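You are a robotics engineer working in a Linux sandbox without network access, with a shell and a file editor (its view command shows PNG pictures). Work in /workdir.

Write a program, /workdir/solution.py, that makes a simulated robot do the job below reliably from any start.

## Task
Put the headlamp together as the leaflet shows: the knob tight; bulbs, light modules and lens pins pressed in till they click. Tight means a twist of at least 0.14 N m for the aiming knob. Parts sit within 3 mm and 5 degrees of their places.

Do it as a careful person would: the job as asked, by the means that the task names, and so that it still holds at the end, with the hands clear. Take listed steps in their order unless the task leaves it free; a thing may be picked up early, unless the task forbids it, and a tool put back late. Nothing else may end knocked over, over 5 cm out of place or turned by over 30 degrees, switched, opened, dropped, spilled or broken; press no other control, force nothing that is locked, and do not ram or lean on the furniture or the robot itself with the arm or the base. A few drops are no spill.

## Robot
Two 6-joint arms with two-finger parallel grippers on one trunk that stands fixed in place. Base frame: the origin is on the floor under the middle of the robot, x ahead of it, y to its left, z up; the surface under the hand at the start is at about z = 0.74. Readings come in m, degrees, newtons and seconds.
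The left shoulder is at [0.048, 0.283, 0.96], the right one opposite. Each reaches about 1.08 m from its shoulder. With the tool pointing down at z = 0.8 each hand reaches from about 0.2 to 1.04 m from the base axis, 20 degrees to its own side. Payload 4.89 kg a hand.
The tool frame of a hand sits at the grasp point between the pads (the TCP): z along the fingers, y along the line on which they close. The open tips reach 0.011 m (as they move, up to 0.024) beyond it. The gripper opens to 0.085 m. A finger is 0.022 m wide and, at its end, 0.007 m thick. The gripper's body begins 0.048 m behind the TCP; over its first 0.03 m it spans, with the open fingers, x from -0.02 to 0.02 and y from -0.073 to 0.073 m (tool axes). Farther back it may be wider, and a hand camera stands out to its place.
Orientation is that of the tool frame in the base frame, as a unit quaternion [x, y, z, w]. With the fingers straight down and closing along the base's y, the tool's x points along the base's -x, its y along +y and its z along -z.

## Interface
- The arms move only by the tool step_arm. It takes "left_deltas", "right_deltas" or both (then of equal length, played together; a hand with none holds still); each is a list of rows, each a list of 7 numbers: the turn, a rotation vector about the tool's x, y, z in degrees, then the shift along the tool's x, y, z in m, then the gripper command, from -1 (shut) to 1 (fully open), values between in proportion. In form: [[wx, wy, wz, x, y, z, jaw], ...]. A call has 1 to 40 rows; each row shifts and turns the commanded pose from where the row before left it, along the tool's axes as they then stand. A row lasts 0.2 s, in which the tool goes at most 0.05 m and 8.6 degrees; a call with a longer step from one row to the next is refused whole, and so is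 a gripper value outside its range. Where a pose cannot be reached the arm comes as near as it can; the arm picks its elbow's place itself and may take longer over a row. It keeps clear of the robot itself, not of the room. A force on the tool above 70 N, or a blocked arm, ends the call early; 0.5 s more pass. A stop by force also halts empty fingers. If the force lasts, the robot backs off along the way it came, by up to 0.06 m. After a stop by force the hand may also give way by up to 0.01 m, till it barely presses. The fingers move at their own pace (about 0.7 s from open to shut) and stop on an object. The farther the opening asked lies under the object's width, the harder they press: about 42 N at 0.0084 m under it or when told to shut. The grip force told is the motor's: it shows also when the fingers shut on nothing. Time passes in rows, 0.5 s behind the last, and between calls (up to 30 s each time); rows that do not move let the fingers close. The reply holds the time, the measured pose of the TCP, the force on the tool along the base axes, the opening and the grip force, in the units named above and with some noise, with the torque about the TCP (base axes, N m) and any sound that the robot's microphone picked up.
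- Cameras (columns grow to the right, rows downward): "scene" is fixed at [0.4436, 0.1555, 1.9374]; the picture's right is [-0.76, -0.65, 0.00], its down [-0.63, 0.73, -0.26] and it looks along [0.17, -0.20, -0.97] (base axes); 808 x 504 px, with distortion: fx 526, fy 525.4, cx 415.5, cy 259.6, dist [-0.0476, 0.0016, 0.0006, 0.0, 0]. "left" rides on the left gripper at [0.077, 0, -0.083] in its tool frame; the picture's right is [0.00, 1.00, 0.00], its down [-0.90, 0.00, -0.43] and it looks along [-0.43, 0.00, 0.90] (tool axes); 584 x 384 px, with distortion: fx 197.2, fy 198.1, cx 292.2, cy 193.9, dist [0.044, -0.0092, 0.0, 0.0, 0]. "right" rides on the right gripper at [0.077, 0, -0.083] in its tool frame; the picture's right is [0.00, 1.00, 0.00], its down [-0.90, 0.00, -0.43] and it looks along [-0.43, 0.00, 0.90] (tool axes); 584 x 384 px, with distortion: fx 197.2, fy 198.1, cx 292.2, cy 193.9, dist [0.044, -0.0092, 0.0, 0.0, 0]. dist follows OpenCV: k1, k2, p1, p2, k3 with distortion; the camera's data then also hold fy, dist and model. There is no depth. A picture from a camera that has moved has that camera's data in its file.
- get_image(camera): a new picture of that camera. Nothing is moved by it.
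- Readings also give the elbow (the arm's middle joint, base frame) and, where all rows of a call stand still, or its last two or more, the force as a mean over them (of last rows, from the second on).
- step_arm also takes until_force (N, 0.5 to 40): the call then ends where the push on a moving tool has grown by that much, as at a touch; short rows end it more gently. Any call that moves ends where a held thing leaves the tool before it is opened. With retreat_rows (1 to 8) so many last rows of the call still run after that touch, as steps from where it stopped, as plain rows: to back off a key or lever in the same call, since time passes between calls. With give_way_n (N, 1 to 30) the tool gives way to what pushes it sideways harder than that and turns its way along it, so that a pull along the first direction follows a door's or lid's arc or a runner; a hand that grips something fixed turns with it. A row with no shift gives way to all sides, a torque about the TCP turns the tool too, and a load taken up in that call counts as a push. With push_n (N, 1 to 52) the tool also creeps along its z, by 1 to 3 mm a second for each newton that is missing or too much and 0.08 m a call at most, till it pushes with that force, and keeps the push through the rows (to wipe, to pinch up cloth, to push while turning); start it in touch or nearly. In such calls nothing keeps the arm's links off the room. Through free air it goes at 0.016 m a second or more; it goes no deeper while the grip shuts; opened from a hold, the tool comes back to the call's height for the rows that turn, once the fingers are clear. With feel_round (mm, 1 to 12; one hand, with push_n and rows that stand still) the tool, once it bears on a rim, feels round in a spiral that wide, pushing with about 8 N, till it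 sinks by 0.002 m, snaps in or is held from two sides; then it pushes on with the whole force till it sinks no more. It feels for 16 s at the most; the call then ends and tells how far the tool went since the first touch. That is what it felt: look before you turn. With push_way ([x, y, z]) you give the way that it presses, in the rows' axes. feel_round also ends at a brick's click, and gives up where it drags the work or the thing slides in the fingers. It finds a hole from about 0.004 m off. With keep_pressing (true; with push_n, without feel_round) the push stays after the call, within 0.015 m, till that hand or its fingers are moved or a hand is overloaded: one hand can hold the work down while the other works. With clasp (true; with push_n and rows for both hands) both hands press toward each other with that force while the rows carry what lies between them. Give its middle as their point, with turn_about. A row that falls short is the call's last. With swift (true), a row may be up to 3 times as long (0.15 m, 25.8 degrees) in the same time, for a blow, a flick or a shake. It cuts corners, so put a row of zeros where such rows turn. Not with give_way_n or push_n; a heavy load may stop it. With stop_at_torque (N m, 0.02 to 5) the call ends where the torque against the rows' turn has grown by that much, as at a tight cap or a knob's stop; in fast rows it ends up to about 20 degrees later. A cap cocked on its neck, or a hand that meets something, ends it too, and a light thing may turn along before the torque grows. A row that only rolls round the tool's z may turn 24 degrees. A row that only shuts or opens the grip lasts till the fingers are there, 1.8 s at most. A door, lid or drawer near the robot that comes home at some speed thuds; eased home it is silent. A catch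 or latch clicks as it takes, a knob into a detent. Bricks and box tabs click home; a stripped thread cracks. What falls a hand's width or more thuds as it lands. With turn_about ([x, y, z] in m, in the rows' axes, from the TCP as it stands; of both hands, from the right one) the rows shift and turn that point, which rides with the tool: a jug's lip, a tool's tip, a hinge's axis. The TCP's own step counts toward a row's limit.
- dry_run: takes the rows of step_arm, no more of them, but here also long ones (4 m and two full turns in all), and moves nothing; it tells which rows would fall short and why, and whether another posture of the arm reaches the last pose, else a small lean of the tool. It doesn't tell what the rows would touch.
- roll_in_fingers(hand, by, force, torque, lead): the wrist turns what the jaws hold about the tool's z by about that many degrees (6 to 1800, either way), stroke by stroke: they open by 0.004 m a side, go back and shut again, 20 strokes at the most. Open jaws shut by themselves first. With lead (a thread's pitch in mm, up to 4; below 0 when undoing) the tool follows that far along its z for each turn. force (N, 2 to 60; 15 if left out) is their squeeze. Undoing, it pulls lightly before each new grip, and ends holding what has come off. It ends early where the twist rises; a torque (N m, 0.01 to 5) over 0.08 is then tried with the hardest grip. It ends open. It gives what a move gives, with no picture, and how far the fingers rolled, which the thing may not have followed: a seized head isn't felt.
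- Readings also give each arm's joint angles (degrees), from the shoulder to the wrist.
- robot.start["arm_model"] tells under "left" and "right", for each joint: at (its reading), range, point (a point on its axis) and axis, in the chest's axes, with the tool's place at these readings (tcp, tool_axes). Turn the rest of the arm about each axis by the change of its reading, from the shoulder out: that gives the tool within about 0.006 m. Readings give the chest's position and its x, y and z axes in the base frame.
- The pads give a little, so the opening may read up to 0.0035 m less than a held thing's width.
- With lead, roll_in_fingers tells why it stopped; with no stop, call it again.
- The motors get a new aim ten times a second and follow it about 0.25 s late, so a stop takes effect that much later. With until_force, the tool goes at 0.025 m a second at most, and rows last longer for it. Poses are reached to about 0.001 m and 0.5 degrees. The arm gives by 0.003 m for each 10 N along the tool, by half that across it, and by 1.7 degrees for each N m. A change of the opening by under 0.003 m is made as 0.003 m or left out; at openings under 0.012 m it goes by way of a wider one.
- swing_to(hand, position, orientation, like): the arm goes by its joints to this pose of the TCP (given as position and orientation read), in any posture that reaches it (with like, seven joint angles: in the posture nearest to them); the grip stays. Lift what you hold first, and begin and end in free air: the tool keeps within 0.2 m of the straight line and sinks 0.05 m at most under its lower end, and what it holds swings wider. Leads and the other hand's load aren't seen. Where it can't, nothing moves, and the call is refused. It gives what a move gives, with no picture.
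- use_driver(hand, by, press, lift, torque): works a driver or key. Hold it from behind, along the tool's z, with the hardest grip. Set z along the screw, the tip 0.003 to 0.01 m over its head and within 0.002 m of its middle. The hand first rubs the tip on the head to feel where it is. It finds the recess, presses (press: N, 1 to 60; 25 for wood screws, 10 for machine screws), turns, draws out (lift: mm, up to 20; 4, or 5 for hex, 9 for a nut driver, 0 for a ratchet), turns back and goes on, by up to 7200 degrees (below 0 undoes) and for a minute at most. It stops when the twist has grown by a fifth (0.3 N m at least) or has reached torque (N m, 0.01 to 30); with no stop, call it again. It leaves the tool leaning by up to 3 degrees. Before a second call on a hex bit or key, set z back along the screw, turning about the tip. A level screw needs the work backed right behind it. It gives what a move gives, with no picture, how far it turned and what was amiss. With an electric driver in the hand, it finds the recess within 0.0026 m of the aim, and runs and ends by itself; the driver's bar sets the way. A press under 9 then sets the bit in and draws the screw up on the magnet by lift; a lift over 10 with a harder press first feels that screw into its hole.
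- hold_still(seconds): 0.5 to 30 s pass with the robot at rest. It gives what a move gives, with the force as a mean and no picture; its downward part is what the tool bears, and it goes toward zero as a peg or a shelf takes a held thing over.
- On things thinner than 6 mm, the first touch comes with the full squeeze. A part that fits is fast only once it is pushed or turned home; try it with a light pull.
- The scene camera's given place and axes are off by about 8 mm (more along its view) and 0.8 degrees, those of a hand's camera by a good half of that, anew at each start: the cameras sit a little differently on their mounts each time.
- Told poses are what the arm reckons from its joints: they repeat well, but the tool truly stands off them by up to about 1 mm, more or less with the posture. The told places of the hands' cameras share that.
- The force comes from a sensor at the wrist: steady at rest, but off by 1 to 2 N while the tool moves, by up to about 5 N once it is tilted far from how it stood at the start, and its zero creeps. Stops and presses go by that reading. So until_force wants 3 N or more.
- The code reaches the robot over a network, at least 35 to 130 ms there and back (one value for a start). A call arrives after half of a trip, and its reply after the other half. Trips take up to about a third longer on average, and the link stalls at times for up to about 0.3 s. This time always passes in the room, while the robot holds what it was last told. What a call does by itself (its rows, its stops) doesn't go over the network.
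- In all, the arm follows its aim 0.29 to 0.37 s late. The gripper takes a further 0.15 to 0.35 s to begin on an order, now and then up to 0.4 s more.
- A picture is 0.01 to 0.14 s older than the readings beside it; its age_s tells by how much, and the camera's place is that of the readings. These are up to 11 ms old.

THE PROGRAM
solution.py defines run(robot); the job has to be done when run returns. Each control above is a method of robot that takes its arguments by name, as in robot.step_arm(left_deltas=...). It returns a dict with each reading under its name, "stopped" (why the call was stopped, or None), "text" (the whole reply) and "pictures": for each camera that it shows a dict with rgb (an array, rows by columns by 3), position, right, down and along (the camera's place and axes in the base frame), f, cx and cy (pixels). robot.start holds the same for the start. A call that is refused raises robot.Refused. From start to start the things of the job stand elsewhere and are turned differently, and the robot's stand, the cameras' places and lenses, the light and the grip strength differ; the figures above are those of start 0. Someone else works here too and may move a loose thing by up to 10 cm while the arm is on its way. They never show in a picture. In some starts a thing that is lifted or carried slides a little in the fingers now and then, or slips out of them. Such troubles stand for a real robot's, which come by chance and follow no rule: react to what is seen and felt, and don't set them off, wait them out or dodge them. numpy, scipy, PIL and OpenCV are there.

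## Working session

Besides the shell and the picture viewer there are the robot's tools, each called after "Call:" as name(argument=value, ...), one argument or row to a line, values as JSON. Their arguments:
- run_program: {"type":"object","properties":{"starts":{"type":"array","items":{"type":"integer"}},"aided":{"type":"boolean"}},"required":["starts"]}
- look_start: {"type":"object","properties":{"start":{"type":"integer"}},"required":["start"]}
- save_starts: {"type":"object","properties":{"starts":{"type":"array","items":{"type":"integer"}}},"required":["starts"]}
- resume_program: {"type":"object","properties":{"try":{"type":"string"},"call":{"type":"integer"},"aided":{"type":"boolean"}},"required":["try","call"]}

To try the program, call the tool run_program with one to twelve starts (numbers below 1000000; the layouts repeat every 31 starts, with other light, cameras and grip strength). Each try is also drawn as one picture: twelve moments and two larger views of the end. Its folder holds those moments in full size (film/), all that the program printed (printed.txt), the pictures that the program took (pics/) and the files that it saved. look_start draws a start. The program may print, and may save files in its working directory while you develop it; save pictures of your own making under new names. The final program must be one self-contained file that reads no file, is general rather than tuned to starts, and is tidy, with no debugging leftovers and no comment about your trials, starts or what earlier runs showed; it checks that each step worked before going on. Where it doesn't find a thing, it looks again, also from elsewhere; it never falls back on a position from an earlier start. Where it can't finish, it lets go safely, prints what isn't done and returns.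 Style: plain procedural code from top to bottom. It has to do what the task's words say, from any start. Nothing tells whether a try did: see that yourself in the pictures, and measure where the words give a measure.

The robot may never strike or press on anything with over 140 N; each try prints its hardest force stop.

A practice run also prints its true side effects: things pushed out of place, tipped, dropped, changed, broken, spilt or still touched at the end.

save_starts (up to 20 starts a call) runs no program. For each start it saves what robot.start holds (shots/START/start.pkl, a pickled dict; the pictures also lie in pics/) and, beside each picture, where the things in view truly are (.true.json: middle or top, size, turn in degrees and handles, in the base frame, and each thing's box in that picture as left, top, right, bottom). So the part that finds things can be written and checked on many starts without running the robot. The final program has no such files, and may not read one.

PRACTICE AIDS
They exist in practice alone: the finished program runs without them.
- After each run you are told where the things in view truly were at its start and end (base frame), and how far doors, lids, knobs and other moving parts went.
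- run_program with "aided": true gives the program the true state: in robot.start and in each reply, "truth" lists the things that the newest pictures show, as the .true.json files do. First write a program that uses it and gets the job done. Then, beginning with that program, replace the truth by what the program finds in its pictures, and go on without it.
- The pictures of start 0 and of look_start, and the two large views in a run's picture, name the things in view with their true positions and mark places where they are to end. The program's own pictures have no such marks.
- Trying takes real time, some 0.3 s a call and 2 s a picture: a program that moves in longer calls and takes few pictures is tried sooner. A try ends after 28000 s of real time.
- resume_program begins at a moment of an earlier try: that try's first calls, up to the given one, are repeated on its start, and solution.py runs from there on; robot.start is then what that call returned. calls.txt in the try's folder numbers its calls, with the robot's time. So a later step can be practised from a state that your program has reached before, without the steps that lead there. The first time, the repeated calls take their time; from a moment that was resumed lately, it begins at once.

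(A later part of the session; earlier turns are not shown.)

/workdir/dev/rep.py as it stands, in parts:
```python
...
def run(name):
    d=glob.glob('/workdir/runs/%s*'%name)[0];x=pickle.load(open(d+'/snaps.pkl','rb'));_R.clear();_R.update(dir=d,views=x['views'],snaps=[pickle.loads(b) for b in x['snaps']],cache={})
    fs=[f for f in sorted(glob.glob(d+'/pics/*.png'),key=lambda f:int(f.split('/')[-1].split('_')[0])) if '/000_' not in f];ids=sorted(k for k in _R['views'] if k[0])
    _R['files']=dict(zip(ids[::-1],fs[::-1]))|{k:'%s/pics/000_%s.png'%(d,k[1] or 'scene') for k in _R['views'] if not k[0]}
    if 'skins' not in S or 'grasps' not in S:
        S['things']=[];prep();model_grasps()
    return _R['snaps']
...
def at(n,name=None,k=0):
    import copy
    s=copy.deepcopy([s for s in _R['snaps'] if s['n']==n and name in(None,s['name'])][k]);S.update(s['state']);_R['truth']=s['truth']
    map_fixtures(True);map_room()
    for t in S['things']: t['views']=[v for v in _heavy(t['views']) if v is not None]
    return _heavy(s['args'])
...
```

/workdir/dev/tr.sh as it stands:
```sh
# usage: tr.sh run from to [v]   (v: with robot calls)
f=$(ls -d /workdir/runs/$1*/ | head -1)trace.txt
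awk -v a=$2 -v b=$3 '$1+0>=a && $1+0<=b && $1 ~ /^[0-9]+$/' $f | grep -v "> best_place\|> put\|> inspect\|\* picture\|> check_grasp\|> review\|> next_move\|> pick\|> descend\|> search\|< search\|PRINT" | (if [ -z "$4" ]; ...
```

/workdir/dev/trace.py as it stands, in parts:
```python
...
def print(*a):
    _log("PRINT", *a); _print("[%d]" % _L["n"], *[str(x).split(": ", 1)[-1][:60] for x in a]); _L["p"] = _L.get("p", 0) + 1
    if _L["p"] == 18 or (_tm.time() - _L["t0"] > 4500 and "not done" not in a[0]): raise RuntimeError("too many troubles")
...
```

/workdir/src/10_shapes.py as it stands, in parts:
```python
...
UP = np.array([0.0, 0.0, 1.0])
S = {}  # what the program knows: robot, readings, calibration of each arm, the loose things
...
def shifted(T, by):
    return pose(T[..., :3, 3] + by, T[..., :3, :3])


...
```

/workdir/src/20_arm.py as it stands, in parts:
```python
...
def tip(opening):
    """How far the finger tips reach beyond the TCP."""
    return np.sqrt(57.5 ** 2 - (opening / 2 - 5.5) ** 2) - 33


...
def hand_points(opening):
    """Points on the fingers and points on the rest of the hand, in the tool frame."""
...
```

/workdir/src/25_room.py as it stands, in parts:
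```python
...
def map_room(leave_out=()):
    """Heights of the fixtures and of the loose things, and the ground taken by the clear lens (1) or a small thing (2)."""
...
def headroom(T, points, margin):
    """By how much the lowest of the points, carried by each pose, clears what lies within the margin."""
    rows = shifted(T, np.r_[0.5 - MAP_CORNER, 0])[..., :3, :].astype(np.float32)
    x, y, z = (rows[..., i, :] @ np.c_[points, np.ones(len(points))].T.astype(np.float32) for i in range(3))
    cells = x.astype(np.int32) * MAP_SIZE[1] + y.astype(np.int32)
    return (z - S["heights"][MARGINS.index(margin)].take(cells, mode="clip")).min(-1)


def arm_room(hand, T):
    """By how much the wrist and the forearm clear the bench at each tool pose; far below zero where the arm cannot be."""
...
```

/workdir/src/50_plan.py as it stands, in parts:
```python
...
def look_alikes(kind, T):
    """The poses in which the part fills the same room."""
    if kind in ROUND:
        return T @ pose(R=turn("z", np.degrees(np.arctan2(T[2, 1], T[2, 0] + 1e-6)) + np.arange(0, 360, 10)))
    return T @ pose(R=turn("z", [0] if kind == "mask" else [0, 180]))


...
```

Call:
run_program(
  starts=[22,18,9,24,30,3,10,19,5,14],
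  aided=true,
)

```text
start 22: the simulator could not run this start; take another

start 18: the simulator could not run this start; take another

start 9: the simulator could not run this start; take another

start 24: the program ran to its end; ended at 2721 s after 1367 calls; force stops 0; side effects: none; picture: runs/019_start24/film.png
truly, at the start (base frame, m): reflector bowl middle [0.617, 0.12, 0.758], turned -127.0 degrees; reflector bowl middle [0.768, -0.112, 0.758], turned 71.0 degrees; reflector bowl middle [0.416, -0.141, 0.758], turned 37.0 degrees; projector lens middle [0.469, 0.105, 0.753], turned 139.0 degrees; amber cover middle [0.551, -0.108, 0.766], turned -83.0 degrees; headlamp mask middle [0.48, -0.33, 0.756], turned -90.0 degrees; polished headlamp lens middle [0.706, -0.713, 0.765], turned -95.0 degrees; white bulb middle [0.57, -0.173, 0.748], turned 143.0 degrees; white bulb middle [0.637, -0.194, 0.757], turned -19.0 degrees; amber bulb middle [0.555, 0.088, 0.748], turned 43.0 degrees; running light module middle [0.778, -0.452, 0.747], turned -146.0 degrees; running light module middle [0.596, -0.486, 0.755], turned 40.0 degrees; running light module middle [0.53, -0.819, 0.747], turned 40.0 degrees; running light module middle [0.56, -0.605, 0.747], turned -164.0 degrees; lens pin middle [0.568, -0.309, 0.748], turned -90.0 degrees; lens pin middle [0.477, -0.499, 0.748], turned 146.0 degrees
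truly, at the end (base frame, m): reflector bowl middle [0.672, -0.33, 0.786], turned -76.0 degrees; projector lens middle [0.672, -0.255, 0.811], turned 74.0 degrees; amber cover middle [0.671, -0.404, 0.805], turned -127.0 degrees; headlamp mask middle [0.655, -0.33, 0.808], turned -90.0 degrees; polished headlamp lens middle [0.655, -0.331, 0.816], turned 90.0 degrees; white bulb middle [0.672, -0.33, 0.776], turned 10.0 degrees; running light module middle [0.619, -0.409, 0.79], turned -90.0 degrees; running light module middle [0.619, -0.305, 0.79], turned -90.0 degrees; running light module middle [0.619, -0.252, 0.79], turned 90.0 degrees; running light module middle [0.619, -0.357, 0.79], turned -90.0 degrees; lens pin middle [0.731, -0.4, 0.803], turned -74.0 degrees; lens pin middle [0.731, -0.26, 0.803], turned -128.0 degrees; lens pin middle [0.579, -0.26, 0.804], turned 168.0 degrees; lens pin middle [0.742, -0.246, 0.746], turned -54.0 degrees; aiming knob middle [0.655, -0.476, 0.8], turned -162.0 degrees; headlamp leaflet middle [0.945, -0.355, 0.873], turned -90.0 degrees
[174] the fingers met something 5 mm over the white bulb
[236] the white bulb stopped 4.4 mm over its place
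[242] the white bulb stopped 4.2 mm over its place
[251] the white bulb stopped 3.1 mm over its place
[683] the amber cover cannot be put anywhere as it is held
[715] the amber cover stopped 2.8 mm over its place
[723] the amber cover stopped 2.9 mm over its place
[748] the amber cover cannot be put anywhere as it is held
[772] the amber cover cannot be put anywhere as it is held
[793] the amber cover cannot be put anywhere as it is held
[821] the amber cover cannot be put anywhere as it is held
[973] the lens pin stopped 12.3 mm over its place
[995] the lens pin stopped 12.1 mm over its place
[1025] the lens pin stopped 7.5 mm over its place
[1049] the lens pin slipped out of the fingers
[1213] the lens pin stopped 13.5 mm over its place
[1235] the lens pin stopped 13.1 mm over its place
[1367] the fingers shut to 0 mm, not on the lens pin
, line 1787, in print
    if _L["p"] == 18 or (_tm.time() - _L["t0"] > 4500 and "not done" not in a[0]): raise RuntimeError("too many troubles")
                                                                                   ^^^^^^^^^^^^^^^^^^^^^^^^^^^^^^^^^^^^^^^
RuntimeError: too many troubles

calls 1367 real 3456

start 30: the simulator could not run this start; take another

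start 3: the simulator could not run this start; take another

start 10: the simulator could not run this start; take another

start 19: the simulator could not run this start; take another

start 5: the simulator could not run this start; take another

start 14: the simulator could not run this start; take another
```

```bash
cd /workdir; ls -d runs/019*; for d in runs/019*; do echo $d $(ls $d | tr '\n' ' ') $(tail -1 $d/trace.txt 2>/dev/null | cut -c1-60); done; free -m; df -h /workdir /tmp | tail -2; du -sh runs; ps aux --sort=-rss | head -5 | cut -c1-150; grep -c moves /tmp/o1.txt; grep "TROUBLE\|LOOP\|NO VIEW\|Error" /tmp/o1.txt | cut -c1-150
```

```text
runs/019_start10
runs/019_start14
runs/019_start18
runs/019_start19
runs/019_start22
runs/019_start24
runs/019_start3
runs/019_start30
runs/019_start5
runs/019_start9
runs/019_start10 pics printed.txt solution.py trace.txt 34 86.0 177 > search 15 views [-290 300 -600 600]
runs/019_start14 pics printed.txt solution.py trace.txt 33 85.7 166 > search 15 views [-290 300 -600 600]
runs/019_start18 pics printed.txt solution.py trace.txt 33 88.9 170 > search 15 views [-290 300 -600 600]
runs/019_start19 pics printed.txt solution.py trace.txt 32 85.0 173 > search 13 views [-290 300 -600 600]
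runs/019_start22 pics printed.txt solution.py trace.txt 34 88.3 152 > search 15 views [-290 300 -600 600]
runs/019_start24 calls.txt film film.png pics printed.txt snaps.pkl solution.py trace.txt
runs/019_start3 pics printed.txt solution.py trace.txt 34 88.1 717 > search 15 views [-290 300 -600 600]
runs/019_start30 pics printed.txt solution.py trace.txt 34 89.9 809 > do_step knob [ 0. -147. 60.]
runs/019_start5 pics printed.txt solution.py trace.txt 33 85.3 693 > search 15 views [-290 300 -600 600]
runs/019_start9 pics printed.txt solution.py trace.txt 32 88.4 143 > search 13 views [-290 300 -600 600]
               total        used        free      shared  buff/cache   available
Mem:            3984         306        3736          13         131        3678
Swap:              0           0           0
/dev/vda        252G  2.7G   79G   4% /
/dev/vda        252G  2.7G   79G   4% /
1.2G	runs
USER       PID %CPU %MEM    VSZ   RSS TTY      STAT START   TIME COMMAND
root         1  0.2  0.3  65720 13864 ?        S<Ll Dec30   2:00 /process_api --firecracker-init --addr 0.0.0.0:2024 --max-ws-buffer-size 32768 --bloc
agent    10237  0.0  0.1   7112  4236 ?        R    01:06   0:00 ps aux --sort=-rss
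agent    10168  0.0  0.0   6244  3500 ?        S    01:06   0:00 bash /dev/fd/3
62
27 TROUBLE the lens pin cannot be taken where it lies lens pin [-79. -31.   8.] t90 y-94
49 TROUBLE the light module cannot be taken where it lies light module [  43. -140.   15.] t90 y170
53 TROUBLE the knob cannot be taken where it lies knob [-170. -495.   10.] t180 y-17
```

```bash
cd /workdir; W=210 bash dev/tr.sh 019_start24 166 262 v | grep -v "\. [lr] [0-9]" | head -50
```

```text
169 < review wb#2 [ 8.8 162.8 8.5] t96 y-13 s0.44 <err [ 0.3 -0.6 -0.5] tilt 96>
169 < next_move wb cost 12.5 right g[13.7 13.7 -0. ] lean 90.0 w39.7 tool [ 9.6 157.5 27.1] t174 y77; targets [ 0. 3. 3.1 8.1 8.1 8.1 8.1 8.1 8.1 8.5 8.8 9.1 10.5]
174 . r {'n': 15, 'until_force': 4.5} -> [ 10.2 157.2 32.5] lean 5.9 w50.1 F [-0.8 0.1 1.7] TOUCH's line, as far along as the tool got
174 < descend True 5.2
174 ! pick the fingers met something 5 mm over the wb
181 < review wb#2 [ 8.8 162.5 8.5] t96 y-14 s0.43 <err [ 0.2 -1. -0.5] tilt 96>
181 < next_move wb cost 13.5 right g[ 14.5 -15.5 0. ] lean -90.0 w39.7 tool [ 10.6 160.9 29.5] t154 y-116; targets [ 0. 3. 3.1 8.1 8.1 8.1 8.1 8.1 8.1 8.5 8.8 9.1 10.5]
186 . r {'n': 15, 'until_force': 4.5} -> [ 12.1 161.4 28.9] lean 25.4 w51.9 F [ 1.2 -0.3 1.3] 
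186 < descend False -0.8
191 . r {'n': 4, 'until_force': 25} -> [ 11. 160.8 41.4] lean 25.4 w39.9 F [ 0.7 -0.2 0.2] 
191 < pick wb#2 [ 8.8 162.6 8.7] t96 y-14 s0.43 <err [ 0.2 0.1 -11.3] tilt 96>
191 < best_place [-170. 310. 26.5] t96 y-0 final False tool [-168. 301.7 45.8] t172 y91
198 . r {'n': 20, 'until_force': 4.5} -> [-167.5 301.4 46.6] lean 8.2 w39.9 F [-0.2 -0.6 2. ] TOUCH's line, as far along as the tool got
198 < descend True 0.8
200 < put False wb#2 [-170. 310. 26.5] t96 y-0 s0.43 <err [ 0.8 4.9 -0.5] tilt 96>
204 < review wb#2 [-169.2 304.3 26.5] t96 y4 s0.51 <err [ 1.5 -0.8 -0.5] tilt 96>
204 < next_move wb cost 5.6 right g[-19.8 0. 20.7] lean -45.0 w13.4 tool [-146.6 305.7 44. ] t129 y-176; targets [0. 3. 3.1]
210 . r {'n': 15, 'until_force': 4.5} -> [-147.3 306.2 44.3] lean 51.1 w28.8 F [-1.6 0.6 1.1] 
210 < descend False 0.0
214 . r {'n': 4, 'until_force': 25} -> [-146.6 305.7 55.8] lean 51.1 w13.2 F [-2.1 0.9 0.7] 
214 < pick wb#2 [-169.2 304.4 26.7] t96 y4 s0.51 <err [ 1.5 -0.7 -11.3] tilt 96>
214 < best_place [-60. 290. 26.] t0 y0 final False tool [-79.8 290. 46.7] t135 y0
218 . r {'n': 16, 'until_force': 4.5} -> [-80.1 290.1 48. ] lean 44.7 w13.2 F [2.7 0.1 1.2] TOUCH's line, as far along as the tool got
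218 < descend True 1.3
220 < put False wb#2 [-60. 290. 26.] t0 y0 s0.51 <err [ 0.7 -1.3 0. ] tilt 0>
220 < next_move wb cost 0.5 right g[ 0. 0. 27.] lean -0.0 w13.4 tool [-60. 290. 53.] t180 y180; targets [0]
226 . r {'n': 15, 'until_force': 4.5} -> [-58.8 289.8 53. ] lean 0.3 w27.9 F [-0.1 -0.4 0.8] 
226 < descend False 0.0
229 . r {'n': 4, 'until_force': 25} -> [-59.8 289.6 65.3] lean 0.3 w13.2 F [ 0.1 -0.2 -0.2] 
229 < pick wb#2 [-59.4 289.9 26. ] t0 y0 s0.51 <err [ 1.3 -0.4 -12. ] tilt 0>
229 < best_place [17. 0. 36.] t0 y0 final True tool [17. 0. 63.] t180 y180
234 . r {'n': 14, 'until_force': 4.5} -> [17.6 -0. 67.4] lean 0.2 w13.2 F [ 0.3 -0.1 1. ] TOUCH's line, as far along as the tool got
234 < descend True 4.4
235 . r {'n': 2, 'push_n': 6, 'feel_round': 3} -> [16.6 0.9 67.4] lean 0.9 w13.2 F [ 1.4 -0.9 0.9] it sank and bears again, or is held from two sides; 
236 ! put the wb stopped 4.4 mm over its place
236 < best_place [17. 0. 36.] t0 y0 final True tool [17. 0. 63.] t180 y180
240 . r {'n': 14, 'until_force': 4.5} -> [17.4 -0.1 67.6] lean 0.3 w13.2 F [0.1 0.6 1. ] TOUCH's line, as far along as the tool got
240 < descend True 4.6
241 . r {'n': 2, 'push_n': 6, 'feel_round': 4} -> [17.1 1. 67.2] lean 0.6 w13.2 F [ 0.9 -0.5 0.8] it sank and bears again, or is held from two sides; 
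242 ! put the wb stopped 4.2 mm over its place
242 > set_down 
242 < best_place [-60. 290. 26.] t0 y0 final False tool [-60. 290. 53.] t180 y180
249 . r {'n': 16, 'until_force': 4.5} -> [-60.1 289.9 56.1] lean 0.1 w13.2 F [0.1 0.2 0.7] TOUCH's line, as far along as the tool got
249 < descend True 3.1
250 . r {'n': 2, 'push_n': 6, 'feel_round': 5} -> [-58.9 291.8 56.1] lean 0.7 w13.2 F [-0.1 -1. 0. ] it sank and bears again, or is held from two sides; 
251 ! put the wb stopped 3.1 mm over its place
251 ! set_down the wb stopped 3.1 mm over its place
251 > set_down 
251 < best_place [-170. 310. 35.1] t50 y180 final False tool [-190.7 310. 52.4] t130 y0
255 . r {'n': 20, 'until_force': 4.5} -> [-190.9 310.1 54. ] lean 50.1 w13.2 F [3.1 0.2 1.6] TOUCH's line, as far along as the tool got
```

```bash
cd /workdir; W=170 bash dev/tr.sh 019_start24 660 850 v | grep -v "\. [lr] [0-9]\|until_force\|review" | head -80
```

```text
660 . r {'n': 2, 'push_n': 6, 'feel_round': 3} -> [11.2 71.2 85.8] lean 8.1 w56.7 F [ 0.4 -0.8 -0.6] it sank and bears again, or is held from two sides; 
666 < inspect True projector lens#11 [17. 74. 71.] t0 y0 s0.81 <err [ 0.3 -2.5 0. ] tilt 0>
666 < put True projector lens#11 [17. 74. 71.] t0 y0 s0.81 <err [ 0.3 -2.5 0. ] tilt 0>
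666 < do_step None
666 > do_step amber cover [ 17. -74. 65.5]
670 < next_move amber cover cost 1.1 right g[ 2.5 0. 15.5] lean -0.0 w58 tool [-36.9 228.6 40.7] t177 y-146; targets [0]
675 < descend False -1.2
679 < pick amber cover#12 [-39.7 226.8 25.4] t3 y3 s0.80 <err [ 0.9 -0.6 -12.6] tilt 0>
679 < best_place [ 17. -74. 65.5] t0 y0 final True tool [ 19.5 -74. 81. ] t180 y180
683 < check_grasp g[ 1.8 0.1 15.3] lean -1.5 <err [ 0.5 -1.5 -0.2] tilt 4>
683 ! best_place the amber cover cannot be put anywhere as it is held
683 ! put the amber cover cannot be put anywhere as it is held
683 > set_down 
683 < best_place [-170. 225. 25.5] t0 y0 final False tool [-168.2 225.1 40.8] t179 y180
687 < check_grasp g[ 2.5 0. 16. ] lean 4.1 <err [ 2. -0.6 -2. ] tilt 5>
687 < best_place [-170. 225. 25.5] t0 y0 final False tool [-167.5 225. 41.5] t176 y180
690 < descend True -1.3
692 < put False amber cover#12 [-170. 225. 25.5] t0 y0 s0.80 <err [ 1.6 -1.1 -0.5] tilt 0>
696 < next_move amber cover cost 1.1 right g[ 2.5 0. 15.5] lean -0.0 w58 tool [-167.5 225.7 40.9] t176 y-178; targets [0]
700 < descend False -0.7
705 < pick amber cover#12 [-170.8 225.5 25.6] t4 y2 s0.80 <err [ 0.8 -0.6 -11.4] tilt 0>
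705 < best_place [ 17. -74. 65.5] t0 y0 final True tool [ 19.5 -74. 81. ] t180 y180
709 < check_grasp g[ 1.8 0.1 15.3] lean -2.3 <err [ 0.7 -1.1 -0.2] tilt 4>
709 < best_place [ 17. -74. 65.5] t0 y0 final True tool [ 18.8 -73.9 80.8] t178 y180
713 < descend True 2.9
714 . r {'n': 2, 'push_n': 6, 'feel_round': 3} -> [ 19.6 -75.4 83.6] lean 2.0 w57.3 F [ 0.8 -0.5 -1.4] it sank and bears again, or is held from two sides; 
715 ! put the amber cover stopped 2.8 mm over its place
715 < best_place [ 17. -74. 65.5] t0 y0 final True tool [ 18.8 -73.9 80.8] t178 y180
718 < check_grasp g[ 1.5 0.1 15.1] lean -4.0 <err [ 1. -1.6 0.4] tilt 4>
718 < best_place [ 17. -74. 65.5] t0 y0 final True tool [ 18.5 -73.9 80.6] t176 y180
721 < descend True 3.2
722 . r {'n': 2, 'push_n': 6, 'feel_round': 4} -> [ 19.5 -75.6 83.5] lean 3.5 w57.3 F [-2.7 0.5 6.5] 
723 ! put the amber cover stopped 2.9 mm over its place
723 > set_down 
723 < best_place [-170. 225. 25.5] t0 y0 final False tool [-168.5 225.1 40.6] t176 y180
726 < check_grasp g[ 1.9 0.2 15. ] lean -2.3 <err [ 0.9 -0.4 0.1] tilt 4>
726 < best_place [-170. 225. 25.5] t0 y0 final False tool [-168.1 225.2 40.5] t178 y180
730 < descend True 0.9
732 < put False amber cover#12 [-170. 225. 25.5] t0 y0 s0.80 <err [ 2.6 -1.1 -0.5] tilt 0>
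736 < next_move amber cover cost 1.1 right g[ 2.5 0. 15.5] lean -0.0 w58 tool [-167.9 224.5 40.9] t175 y176; targets [0]
740 < descend False -0.7
744 < pick amber cover#12 [-171.4 224.8 25.7] t4 y2 s0.82 <err [ 0.2 -1.2 -11.3] tilt 0>
744 < best_place [ 17. -74. 65.5] t0 y0 final True tool [ 19.5 -74. 81. ] t180 y180
748 < check_grasp g[ 2.2 0.1 15.3] lean 0.5 <err [ 0.6 -1.5 0.1] tilt 4>
748 ! best_place the amber cover cannot be put anywhere as it is held
748 ! put the amber cover cannot be put anywhere as it is held
748 > set_down 
748 < best_place [-170. 225. 25.5] t0 y0 final False tool [-167.8 225.1 40.8] t180 y180
752 < check_grasp g[ 2.4 0.1 15.3] lean 0.8 <err [ 0.8 -1.2 0.3] tilt 4>
752 < best_place [-170. 225. 25.5] t0 y0 final False tool [-167.6 225.1 40.8] t179 y180
754 < descend True 1.9
756 < put False amber cover#12 [-170. 225. 25.5] t0 y0 s0.82 <err [ 1.6 -0.1 -0.5] tilt 0>
760 < next_move amber cover cost 1.1 right g[ 2.5 0. 15.5] lean -0.0 w58 tool [-167.6 224.6 41. ] t180 y179; targets [0]
765 < descend False -0.7
768 < pick amber cover#12 [-170.3 224.6 25. ] t0 y2 s0.80 <err [ 0.3 -0.5 -12. ] tilt 0>
768 < best_place [ 17. -74. 65.5] t0 y0 final True tool [ 19.5 -74. 81. ] t180 y180
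772 < check_grasp g[ 1.5 0. 15.5] lean -2.1 <err [ 1. -1.1 -0.3] tilt 1>
772 ! best_place the amber cover cannot be put anywhere as it is held
772 ! put the amber cover cannot be put anywhere as it is held
772 > set_down 
772 < best_place [-170. 225. 25.5] t0 y0 final False tool [-168.5 225. 41. ] t178 y180
776 < check_grasp g[ 1.7 0.1 15.5] lean -1.5 <err [ 0.8 -0.4 -0.4] tilt 2>
776 < best_place [-170. 225. 25.5] t0 y0 final False tool [-168.3 225.1 41. ] t179 y180
778 < descend True 0.8
780 < put False amber cover#12 [-170. 225. 25.5] t0 y0 s0.80 <err [ 1.6 -1.1 -0.5] tilt 0>
784 < next_move amber cover cost 1.1 right g[ 2.5 0. 15.5] lean -0.0 w58 tool [-167.4 225.6 41. ] t180 y-177; targets [0]
790 < descend False -0.1
793 < pick amber cover#12 [-170.1 225.5 25.1] t0 y3 s0.80 <err [ 1.5 -1.6 -11.9] tilt 0>
793 ! best_place the amber cover cannot be put anywhere as it is held
793 ! put the amber cover cannot be put anywhere as it is held
793 > set_down 
793 < best_place [-170. 225. 25.5] t0 y0 final False tool [-167.5 225. 41. ] t180 y180
797 < check_grasp g[ 1.9 0. 15.4] lean -0.5 <err [ 1.2 -0.9 -0.5] tilt 1>
797 < best_place [-170. 225. 25.5] t0 y0 final False tool [-168.1 225. 40.9] t180 y180
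800 < descend True 0.1
802 < put False amber cover#12 [-170. 225. 25.5] t0 y0 s0.80 <err [ 0.6 -1.1 -0.5] tilt 0>
806 < next_move amber cover cost 1.1 right g[ 2.5 0. 15.5] lean -0.0 w58 tool [-166.6 225. 41.1] t176 y-175; targets [0]
812 < descend False -0.4
817 < pick amber cover#12 [-170.1 224.6 25.9] t4 y3 s0.80 <err [ 0.5 -1.4 -11.1] tilt 0>
817 < best_place [ 17. -74. 65.5] t0 y0 final True tool [ 19.5 -74. 81. ] t180 y180
```

```bash
cd /workdir; W=170 bash dev/tr.sh 019_start24 955 1370 v | grep -v "\. [lr] [0-9]\|until_force" | sed "s/{'n': 3, 'push_n': 5} -> /s /; s/lens pin/pin/g" | awk '/ \. [lr] s /{printf "%s%s %s %s F%s %s|", (p?"":$1" STIR "), $5,$6,$7,$12,$13; p=1; next} {if(p)print ""; p=0; print}' | cut -c1-560 | head -120
```

```text
956 < descend True 13.4
957 STIR [ 80.5 69.7 FF [|[ 80.5 69.6 FF [|[ 80.4 69.6 FF [-0.3|[ 80.6 69.6 FF [-2.5|[ 80.5 69.9 FF [-0.3|[ 80.3 69.8 FF [|[ 80.6 69.5 FF [-2.1|[ 80.8 69.8 FF [-3.2|[ 81. 70.1 FF [-1.3|[ 80.6 69.8 FF [|[ 80.6 69.5 FF [0.9|[ 81.4 70. FF [-4.|[ 81.2 70.3 FF [-1.5|[ 80.1 69.8 Fw15.9 F|[ 80.5 69.3 FF [0.2|[ 81.6 69.9 FF [-3.4|
973 ! put the pin stopped 12.3 mm over its place
973 < best_place [76. 70. 63.] t0 y0 final True tool [81. 70. 92.4] t180 y180
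978 < descend True 13.5
979 STIR [ 81. 70.2 FF [|[ 80.8 70.2 FF [|[ 80.8 70. FF [|[ 81.2 70.1 FF [-0.7|[ 81.1 70.4 FF [-0.2|[ 80.9 70.3 FF [|[ 80.9 70.1 Fw15.9 F|[ 81.4 70.2 FF [-2.8|[ 81.1 70.6 FF [|[ 80.4 70.1 FF [|[ 80.7 69.8 Fw15.9 F|[ 81.4 70. Fw15.9 F|[ 81.3 70.5 Fw15.9 F|[ 80.2 70.1 FF [|[ 80.8 69.4 FF [0.4|[ 81.7 70.1 FF [-4.4|
995 ! put the pin stopped 12.1 mm over its place
995 > set_down 
995 < best_place [-205. -220. 19.] t0 y0 final False tool [-200. -220. 48.4] t180 y180
1002 < descend True -1.0
1004 < put False pin#15 [-205. -220. 19.] t0 y0 s0.63 <err [-27.3 -52.1 11. ] tilt 90>
1008 < review pin#16 [-192. -436.5 6.8] t76 y2 s0.64 <err [ -14.3 -268.6 -1.2] tilt 90>
1008 < next_move pin cost 7.3 right g[-15.6 0. 30.1] lean -15.0 w16 tool [-166.5 -438.2 29. ] t119 y179; targets [0. 3.2 3.2 3.2]
1014 < descend False 0.2
1019 < pick pin#16 [-192.2 -436.5 6.9] t76 y2 s0.64 <err [ -14.5 -268.5 -1.1] tilt 90>
1019 < best_place [-205. -358. 19.] t0 y0 final False tool [-220.4 -360.7 49.1] t165 y10
1023 < descend True 13.1
1024 . r {'n': 2, 'push_n': 6, 'feel_round': 3} -> [-217.2 -361.4 56.6] lean 15.2 w15.6 F [ 1.5 -0.6 -0.4] it sank and bears again, or is held from two sides; 
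1025 ! put the pin stopped 7.5 mm over its place
1025 < best_place [-205. -312. 19.] t0 y0 final False tool [-218.5 -319.8 49.1] t165 y30
1029 < descend True 7.3
1030 . r {'n': 2, 'push_n': 6, 'feel_round': 4} -> [-215.5 -317.4 50.4] lean 15.8 w15.6 F [ 0.2 -0.6 -0.2] it sank and bears again, or is held from two sides; 
1032 < put False pin#16 [-205. -312. 19.] t0 y0 s0.64 <err [ -27.3 -144.1 11. ] tilt 90>
1032 < next_move pin cost 0.7 right g[ 5. 0. 29.4] lean -0.0 w16 tool [-200. -312. 48.4] t180 y180; targets [0]
1037 < descend False -0.7
1042 < pick pin#16 [-204.1 -311.1 19. ] t0 y0 s0.64 <err [ -26.4 -143.1 11. ] tilt 90>
1042 < best_place [76. 70. 63.] t0 y0 final True tool [81. 70. 92.4] t180 y180
1049 ! descend the pin slipped out of the fingers
1049 ! put the pin slipped out of the fingers
1055 < review pin#17 [-177.2 -169.1 8. ] t90 y-34 s0.60 <err [ 0.6 -1.2 -0. ] tilt 90>
1055 < next_move pin cost 10.4 right g[-18.9 -0. -7.5] lean -90.0 w6 tool [-183.4 -164.9 26.9] t180 y146; targets [0. 3.2 3.2 3.2 7.9 7.9 7.9 8.1 8.2 8.2 8.2 8.2 8.2
1061 < descend False -0.8
1064 < pick pin#17 [-177.2 -169.1 7.9] t90 y-35 s0.60 <err [ 0.5 -1.1 -12.1] tilt 90>
1064 < best_place [-170. 260. 26.] t90 y-0 final False tool [-177.5 260. 44.9] t180 y180
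1068 < descend True 10.1
1070 < put False pin#17 [-170. 260. 26.] t90 y-0 s0.60 <err [ 5.7 -0.1 2. ] tilt 76>
1074 < review pin#17 [-174.4 259.1 24.8] t76 y2 s0.67 <err [ 1.3 -1. 0.8] tilt 76>
1074 < next_move pin cost 4.3 right g[-17.7 0. 20.7] lean -60.0 w16 tool [-158.5 259.5 47. ] t164 y-178; targets [0. 3.2 3.2 3.2]
1080 < descend False 0.7
1085 < pick pin#17 [-174.3 259.1 24.5] t76 y1 s0.67 <err [ 1.3 0. -11.5] tilt 76>
1085 < best_place [-205. -312. 19.] t0 y0 final False tool [-218.6 -323.4 39.7] t120 y40
1089 < descend True -0.1
1091 < put False pin#17 [-205. -312. 19.] t0 y0 s0.67 <err [-0.6 0. 1. ] tilt 0>
1091 < next_move pin cost 0.7 right g[ 5. 0. 29.4] lean -0.0 w16 tool [-200. -312. 48.4] t180 y180; targets [0]
1098 < descend False -0.2
1100 < pick pin#17 [-205.3 -312.6 19. ] t0 y0 s0.67 <err [ -0.9 -1.6 -12. ] tilt 1>
1100 < best_place [76. 70. 63.] t0 y0 final True tool [81. 70. 92.4] t180 y180
1107 < descend True 13.1
1108 STIR [ 81.2 70.1 FF [2.6|
1109 . r {'n': 8, 'push_n': 16} -> [81. 69.9 92.7] lean 0.2 w15.9 F [-0.4 -0.4 10. ] heard: snap
1111 < put True pin#17 [76. 70. 63.] t0 y0 s0.67 <err [ 0.2 -1.6 0. ] tilt 1>
1111 < do_step None
1111 > do_step pin [ 76. -70. 63.]
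1115 < review pin#18 [-86.6 20.8 8. ] t90 y91 s0.61 <err [ 0.6 -1.5 0. ] tilt 90>
1115 < next_move pin cost 11.8 right g[ -2.5 -21.4 0. ] lean -90.0 w31 tool [-96.2 20.7 27.3] t140 y1; targets [0. 3.2 3.2 3.2 7.9 7.9 7.9 8.1 8.2 8.2 8.2 8.2 8.2 8.
1122 < descend False 0.2
1124 < pick pin#18 [-86.5 20.8 8.2] t90 y90 s0.61 <err [ 0.6 -1.5 -11.8] tilt 90>
1124 < best_place [-170. 260. 26.] t90 y90 final False tool [-168.7 260. 47.5] t170 y180
1130 < descend True 0.6
1132 < put False pin#18 [-170. 260. 26.] t90 y90 s0.61 <err [ 3.7 -1.1 0. ] tilt 90>
1136 < review pin#18 [-172.4 260.8 26. ] t90 y91 s0.63 <err [ 1.2 -0.3 0. ] tilt 90>
1136 < next_move pin cost 5.4 right g[-15.2 0. 26.8] lean -30.0 w16 tool [-172.9 287.6 41.2] t120 y-89; targets [0. 3.2 3.2 3.2]
1140 < descend False 0.7
1143 < pick pin#18 [-172.4 260.8 25.9] t90 y90 s0.63 <err [ 1.3 -0.2 -12.1] tilt 90>
1143 < best_place [-205. -266. 19.] t0 y0 final False tool [-205. -281.2 45.8] t150 y90
1147 < descend True -0.1
1149 < put False pin#18 [-205. -266. 19.] t0 y0 s0.63 <err [-0.5 0. 0. ] tilt 0>
1149 < next_move pin cost 0.7 right g[ 5. 0. 29.4] lean -0.0 w16 tool [-200. -266. 48.4] t180 y180; targets [0]
1154 < descend False -1.0
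1157 < pick pin#18 [-205.2 -266.7 19. ] t0 y0 s0.63 <err [ -0.8 -0.7 -11. ] tilt 0>
1157 < best_place [ 76. -70. 63.] t0 y0 final True tool [ 81. -70. 92.4] t180 y180
1162 < descend True 13.5
1163 STIR [ 81.2 -69.9 FF [-0.5|[ 81. -70. FF [0.9|[ 81. -70.4 FF [-0.1|[ 81.2 -70.3 FF [-1.5|[ 81.1 -69.9 FF [|[ 81. -70.1 FF [1.5|[ 81.1 -70.4 FF [-0.3|[ 81.7 -70.1 FF [-4.2|[ 81.4 -69.8 FF [-0.4|[ 80.8 -70.1 FF [|[ 81.2 -70.6 FF [-0.3|[ 81.7 -70.1 FF [-3.1|[ 81.5 -69.6 FF [-0.1|[ 80.7 -70.2 FF [5.|
1177 . r {'n': 8, 'push_n': 16} -> [ 80.7 -69.9 98.4] lean 0.6 w15.9 F [ 2.9 0.1 15.1] 
1178 . r {'n': 8, 'push_n': 28} -> [ 81. -69.9 92.7] lean 0.4 w15.9 F [-0.2 0.2 28.3] heard: snap
1180 < put True pin#18 [ 76. -70. 63.] t0 y0 s0.63 <err [-0.1 -1.6 0. ] tilt 0>
1180 < do_step None
1180 > do_step pin [-76. 70. 63.]
1180 < next_move pin cost 0.8 right g[-5. 0. 29.4] lean -0.0 w16 tool [-208.2 -223.8 48.4] t180 y-130; targets [0]
1187 < descend False -0.5
1192 < pick pin#15 [-204.8 -220.8 19. ] t0 y0 s0.63 <err [-280.8 -152.4 -44. ] tilt 0>
1192 < best_place [-76. 70. 63.] t0 y0 final True tool [-81. 70. 92.4] t180 y180
1196 < descend True 15.2
1197 STIR [-81.3 70.2 106.9] F[-1.4 -1.1|[-81.3 70.2 106.9] F[-1.4 -0.7|[-81.2 70. 106.9] F[-2.7 0.6|[-81.1 70.3 106.9] F[-3.3 -2.1|[-81.3 70.4 106.8] F[-0.7 -2.9|[-81.4 70.1 106.8] F[ 0.8|[-81.2 70. 106.5] F[-2.7 0.9|[-80.9 70. 106.5] F[-3.7 0.5|[-81.2 70.5 106.5] F[-0.1 -3.7|[-81.5 70.1 106.4] F[ 0.7|[-81.3 69.4 106.1] F[-0.8 3.9|[-81. 69.8 106.1] F[-4.7 0.2|[-81.1 70.5 106.2] F[-0.5 -6.1|[-81.8 70.1 106. FF [|[-81.2 69.2 105.9] F[-0.6 5.|[-80.3 69.7 106. FF [-5.1|
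1213 ! put the pin stopped 13.5 mm over its place
1213 < best_place [-76. 70. 63.] t0 y0 final True tool [-81. 70. 92.4] t180 y180
1218 < descend True 14.4
1219 STIR [-80.7 70.5 106.7] F[1.3 0.3|[-80.7 70.5 106.6] F[1.8 0.3|[-80.6 70.3 106.5] F[0.4 2.|[-80.6 70.3 106.2] F[-0.2 0.|[-80.7 70.6 106.2] F[ 1.|[-81.1 70.2 106.1] F[4. 0.5|[-80.9 70. 106.1] F[1. 2.6|[-80.6 70. 106.1] F[-1.4 1.9|[-80.7 70.5 106. FF [|[-81.1 70.3 106. FF [|[-80.8 69.8 106. FF [-0.6|[-80.5 70.1 105.8] F[-3.9 1.7|[-80.9 70.7 105.8] F[ 1.1|[-81.3 70.3 105.8] F[ 4.7|[-81.1 69.8 105.7] F[-1. 4.9|[-80.6 70.2 105.6] F[-4.1 0.6|
1235 ! put the pin stopped 13.1 mm over its place
1235 > set_down 
1235 < best_place [-205. -266. 19.] t0 y0 final False tool [-210. -266. 48.4] t180 y180
1240 < descend True 0.2
1242 < put False pin#15 [-205. -266. 19.] t0 y0 s0.63 <err [-281.1 -197.6 -44. ] tilt 0>
1242 < next_move pin cost 0.8 right g[-5. 0. 29.4] lean -0.0 w16 tool [-210. -266. 48.4] t180 y180; targets [0]
1248 < descend False -0.9
1253 < pick pin#15 [-205.9 -266. 19. ] t0 y0 s0.63 <err [-282. -197.6 -44. ] tilt 0>
1253 < best_place [-76. 70. 63.] t0 y0 final True tool [-81. 70. 92.4] t180 y180
1258 < descend True 12.9
1259 STIR [-81.1 70.7 104.6] F[ 0.3|[-81.2 70.4 104.6] F[0.6 0.3|[-81.1 70.5 104.6] F[-1.3 0.|[-80.9 70.6 104.6] F[-2.7 -1.5|[-81.1 70.7 104.6] F[ 0.|[-81.3 70.6 104.6] F[ 2.5|[-81.1 70.1 104.6] F[0.8 3.1|[-80.8 70.5 104.6] F[-2.6 -1.9|[-81.1 70.8 104.4] F[ 1.6|[-81.4 70.5 104.4] F[ 5.4|[-81.1 70. 104.5] F[1.5 2.5|[-80.7 70.4 104.5] F[-3. -1.1|[-81.2 70.5 104.3] F[ 1.4|[-81.5 70.1 104.3] F[ 4.7|[-81. 70. 104.5] F[-0.5 5.2|[-80.3 70.4 102.2] F[-5.3 -0.9|
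1275 . r {'n': 8, 'push_n': 16} -> [-80.7 70.5 97.6] lean 0.2 w15.6 F [-6.9 -2.1 15.9] 
1276 . r {'n': 8, 'push_n': 28} -> [-80.8 70.5 92.5] lean 0.3 w15.6 F [-6.8 -1.1 28.8] heard: snap
1278 < put True pin#15 [-76. 70. 63.] t0 y0 s0.63 <err [-151.8 -1.6 0. ] tilt 1>
1278 < do_step None
1278 > do_step pin [-76. -70. 63.]
1282 < review pin#16 [91.6 94.3 15. ] t175 y-180 s0.33 <err [ 15.9 22.7 -48. ] tilt 1>
1287 < review pin#16 None s0.33 
1287 > survey 
1309 > survey 
1332 > survey 
1358 < review pin#16 [92.1 94.4 15.5] t180 y-180 s0.32 <err [ 16.4 22.8 -47.5] tilt 1>
1358 < next_move pin cost 12.5 right g[-19.8 -0. -17.7] lean -135.0 w6 tool [103.3 110.7 33.2] t135 y-125; targets [0. 3.3 3.3 3.3 3.3 7.9 7.9 7.9 8.1 8.2 8.2 8.2 8.
1362 < descend False -0.7
1367 ! pick the fingers shut to 0 mm, not on the pin
1367 Traceback (most recent call last):
```

```bash
cd /workdir
cat > /tmp/a.py <<'E'
exec(open('/workdir/dev/rep.py').read())
run('019_start24')
a=at(793,'put');th=a[0];map_room();aim=a[1][0];print(th['width'],th['to fit'],th['grasp'][:3,3])
tools=look_alikes(th['kind'],aim['pose'])@th['grasp']
for w in (58,th['width']):
  for by in(0,2.4):
    T=shifted(tools,by*UP);wide,body=hand_points(w+7);shut=hand_points(w)[0]
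    print(w,by,headroom(T,shut[np.isclose(shut[:,2],tip(w))],0)[:19].round(1),'\n',headroom(T,wide,0)[:19].round(1),'\n',headroom(T,body,5)[:19].min().round(),arm_room('right',T)[:19].round())
print([(t['kind'],t['pose'][:3,3]) for t in S['things'] if t['done']][-3:])
E
python3 /tmp/a.py; grep -h "feel_round" runs/01[6-9]*/trace.txt | sed -E 's/.*F \[[^]]*\] *//' | sort | uniq -c; grep -h -i -m3 "feel\|felt" runs/01[01]*/printed.txt | cut -c1-600 | head; grep -m2 feel_round runs/019_start24/calls.txt | cut -c1-500
```

```text
56.7 True [ 2.5   0.   15.48]
58 0 [ 6.5 -2.5 -2.5 -2.5 -2.5 -2.5 -5.5 -5.5 -5.5  6.5 -5.5 -5.5 -2.5 -2.5 -2.5 -2.5 -2.5 -2.5 -2.5] 
 [ 2.2  2.2  2.2  2.2  2.2 -3.8 -3.8 -3.8 -5.3 -3.8 -5.3 -5.3 -3.8  2.2 26.7  2.2  2.2  2.2  2.2] 
 35.0 [  133.   133.   133.   133.   133.   133.   133.   133.   133.   133.   133.   133.   133.   133.   133.   133. -1000. -1000.   133.]
58 2.4 [ 8.9 -0.1 -0.1 -0.1 -0.1 -0.1 -3.1 -3.1 -3.1  8.9 -3.1 -3.1 -0.1 -0.1 -0.1 -0.1 -0.1 -0.1 -0.1] 
 [ 4.6  4.6  4.6  4.6  4.6 -1.4 -1.4 -1.4 -2.9 -1.4 -2.9 -2.9 -1.4  4.6 29.1  4.6  4.6  4.6  4.6] 
 37.0 [  136.   136.   136.   136.   136.   136.   136.   136.   136.   136.   136.   136.   136.   136.   136.   136. -1000. -1000.   136.]
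56.7 0 [-2.8 -2.8 -2.8 -2.8 -2.8 -2.8 -5.8 -5.8 -5.8 -2.8 -2.8 -2.8 -2.8 -2.8 -2.8 -2.8 -2.8 -2.8 -2.8] 
 [ 1.9  1.9  1.9  1.9  1.9 -4.1 -4.1 -4.1 -4.1 -4.1 -5.6 -5.6 -4.1  1.9 26.4  1.9  1.9  1.9  1.9] 
 34.0 [  133.   133.   133.   133.   133.   133.   133.   133.   133.   133.   133.   133.   133.   133.   133.   133. -1000. -1000.   133.]
56.7 2.4 [-0.4 -0.4 -0.4 -0.4 -0.4 -0.4 -3.4 -3.4 -3.4 -0.4 -0.4 -0.4 -0.4 -0.4 -0.4 -0.4 -0.4 -0.4 -0.4] 
 [ 4.3  4.3  4.3  4.3  4.3 -1.7 -1.7 -1.7 -1.7 -1.7 -3.2 -3.2 -1.7  4.3 28.8  4.3  4.3  4.3  4.3] 
 37.0 [  136.   136.   136.   136.   136.   136.   136.   136.   136.   136.   136.   136.   136.   136.   136.   136. -1000. -1000.   136.]
[('bowl', array([ 17., -74.,  46.])), ('projector lens', array([17., 74., 71.])), ('leaflet', array([266.63, -27.12, 137.82]))]
      9 
     13 stopped in row 2 (left hand): it sank and bears again, or is held from two sides; the commanded pose is now the measured one
     31 stopped in row 2 (right hand): it sank and bears again, or is held from two sides; the commanded pose is now the measured one
feel       t291.4 p[669.8  -8.4 830.9] e[ 0.3  0.1 -0.7] [0.3 0.6 0.2] F[-5.0, 5.2, 5.1] T[0.27, 0.21, -0.03] w26.0 g50.0 the right tool went since the first touch: [0.0002, 0.0002, -0.0009]
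feel       t470.7 p[626.9 366.5 786.5] e[  0.1   0.6 -10.3] [ 0.4  0.3 -1.3] F[-0.4, 1.6, 6.6] T[-0.12, -0.26, -0.1] w13.2 g49.7 the left tool went since the first touch: [0.0005, 0.0005, -0.0001]
feel       t530.6 p[718.1  69.  817.6] e[-1.8 -1.4 -6.5] [ 0.3  0.6 -1.5] F[0.1, 0.0, 1.2] T[-0.01, -0.06, 0.0] w57.3 g46.2 the left tool went since the first touch: [-0.0018, -0.0009, -0.0064] stopped in row 9 (left hand): it sank and bears again, or is held from two sides; the commanded pose is now the measured one
```

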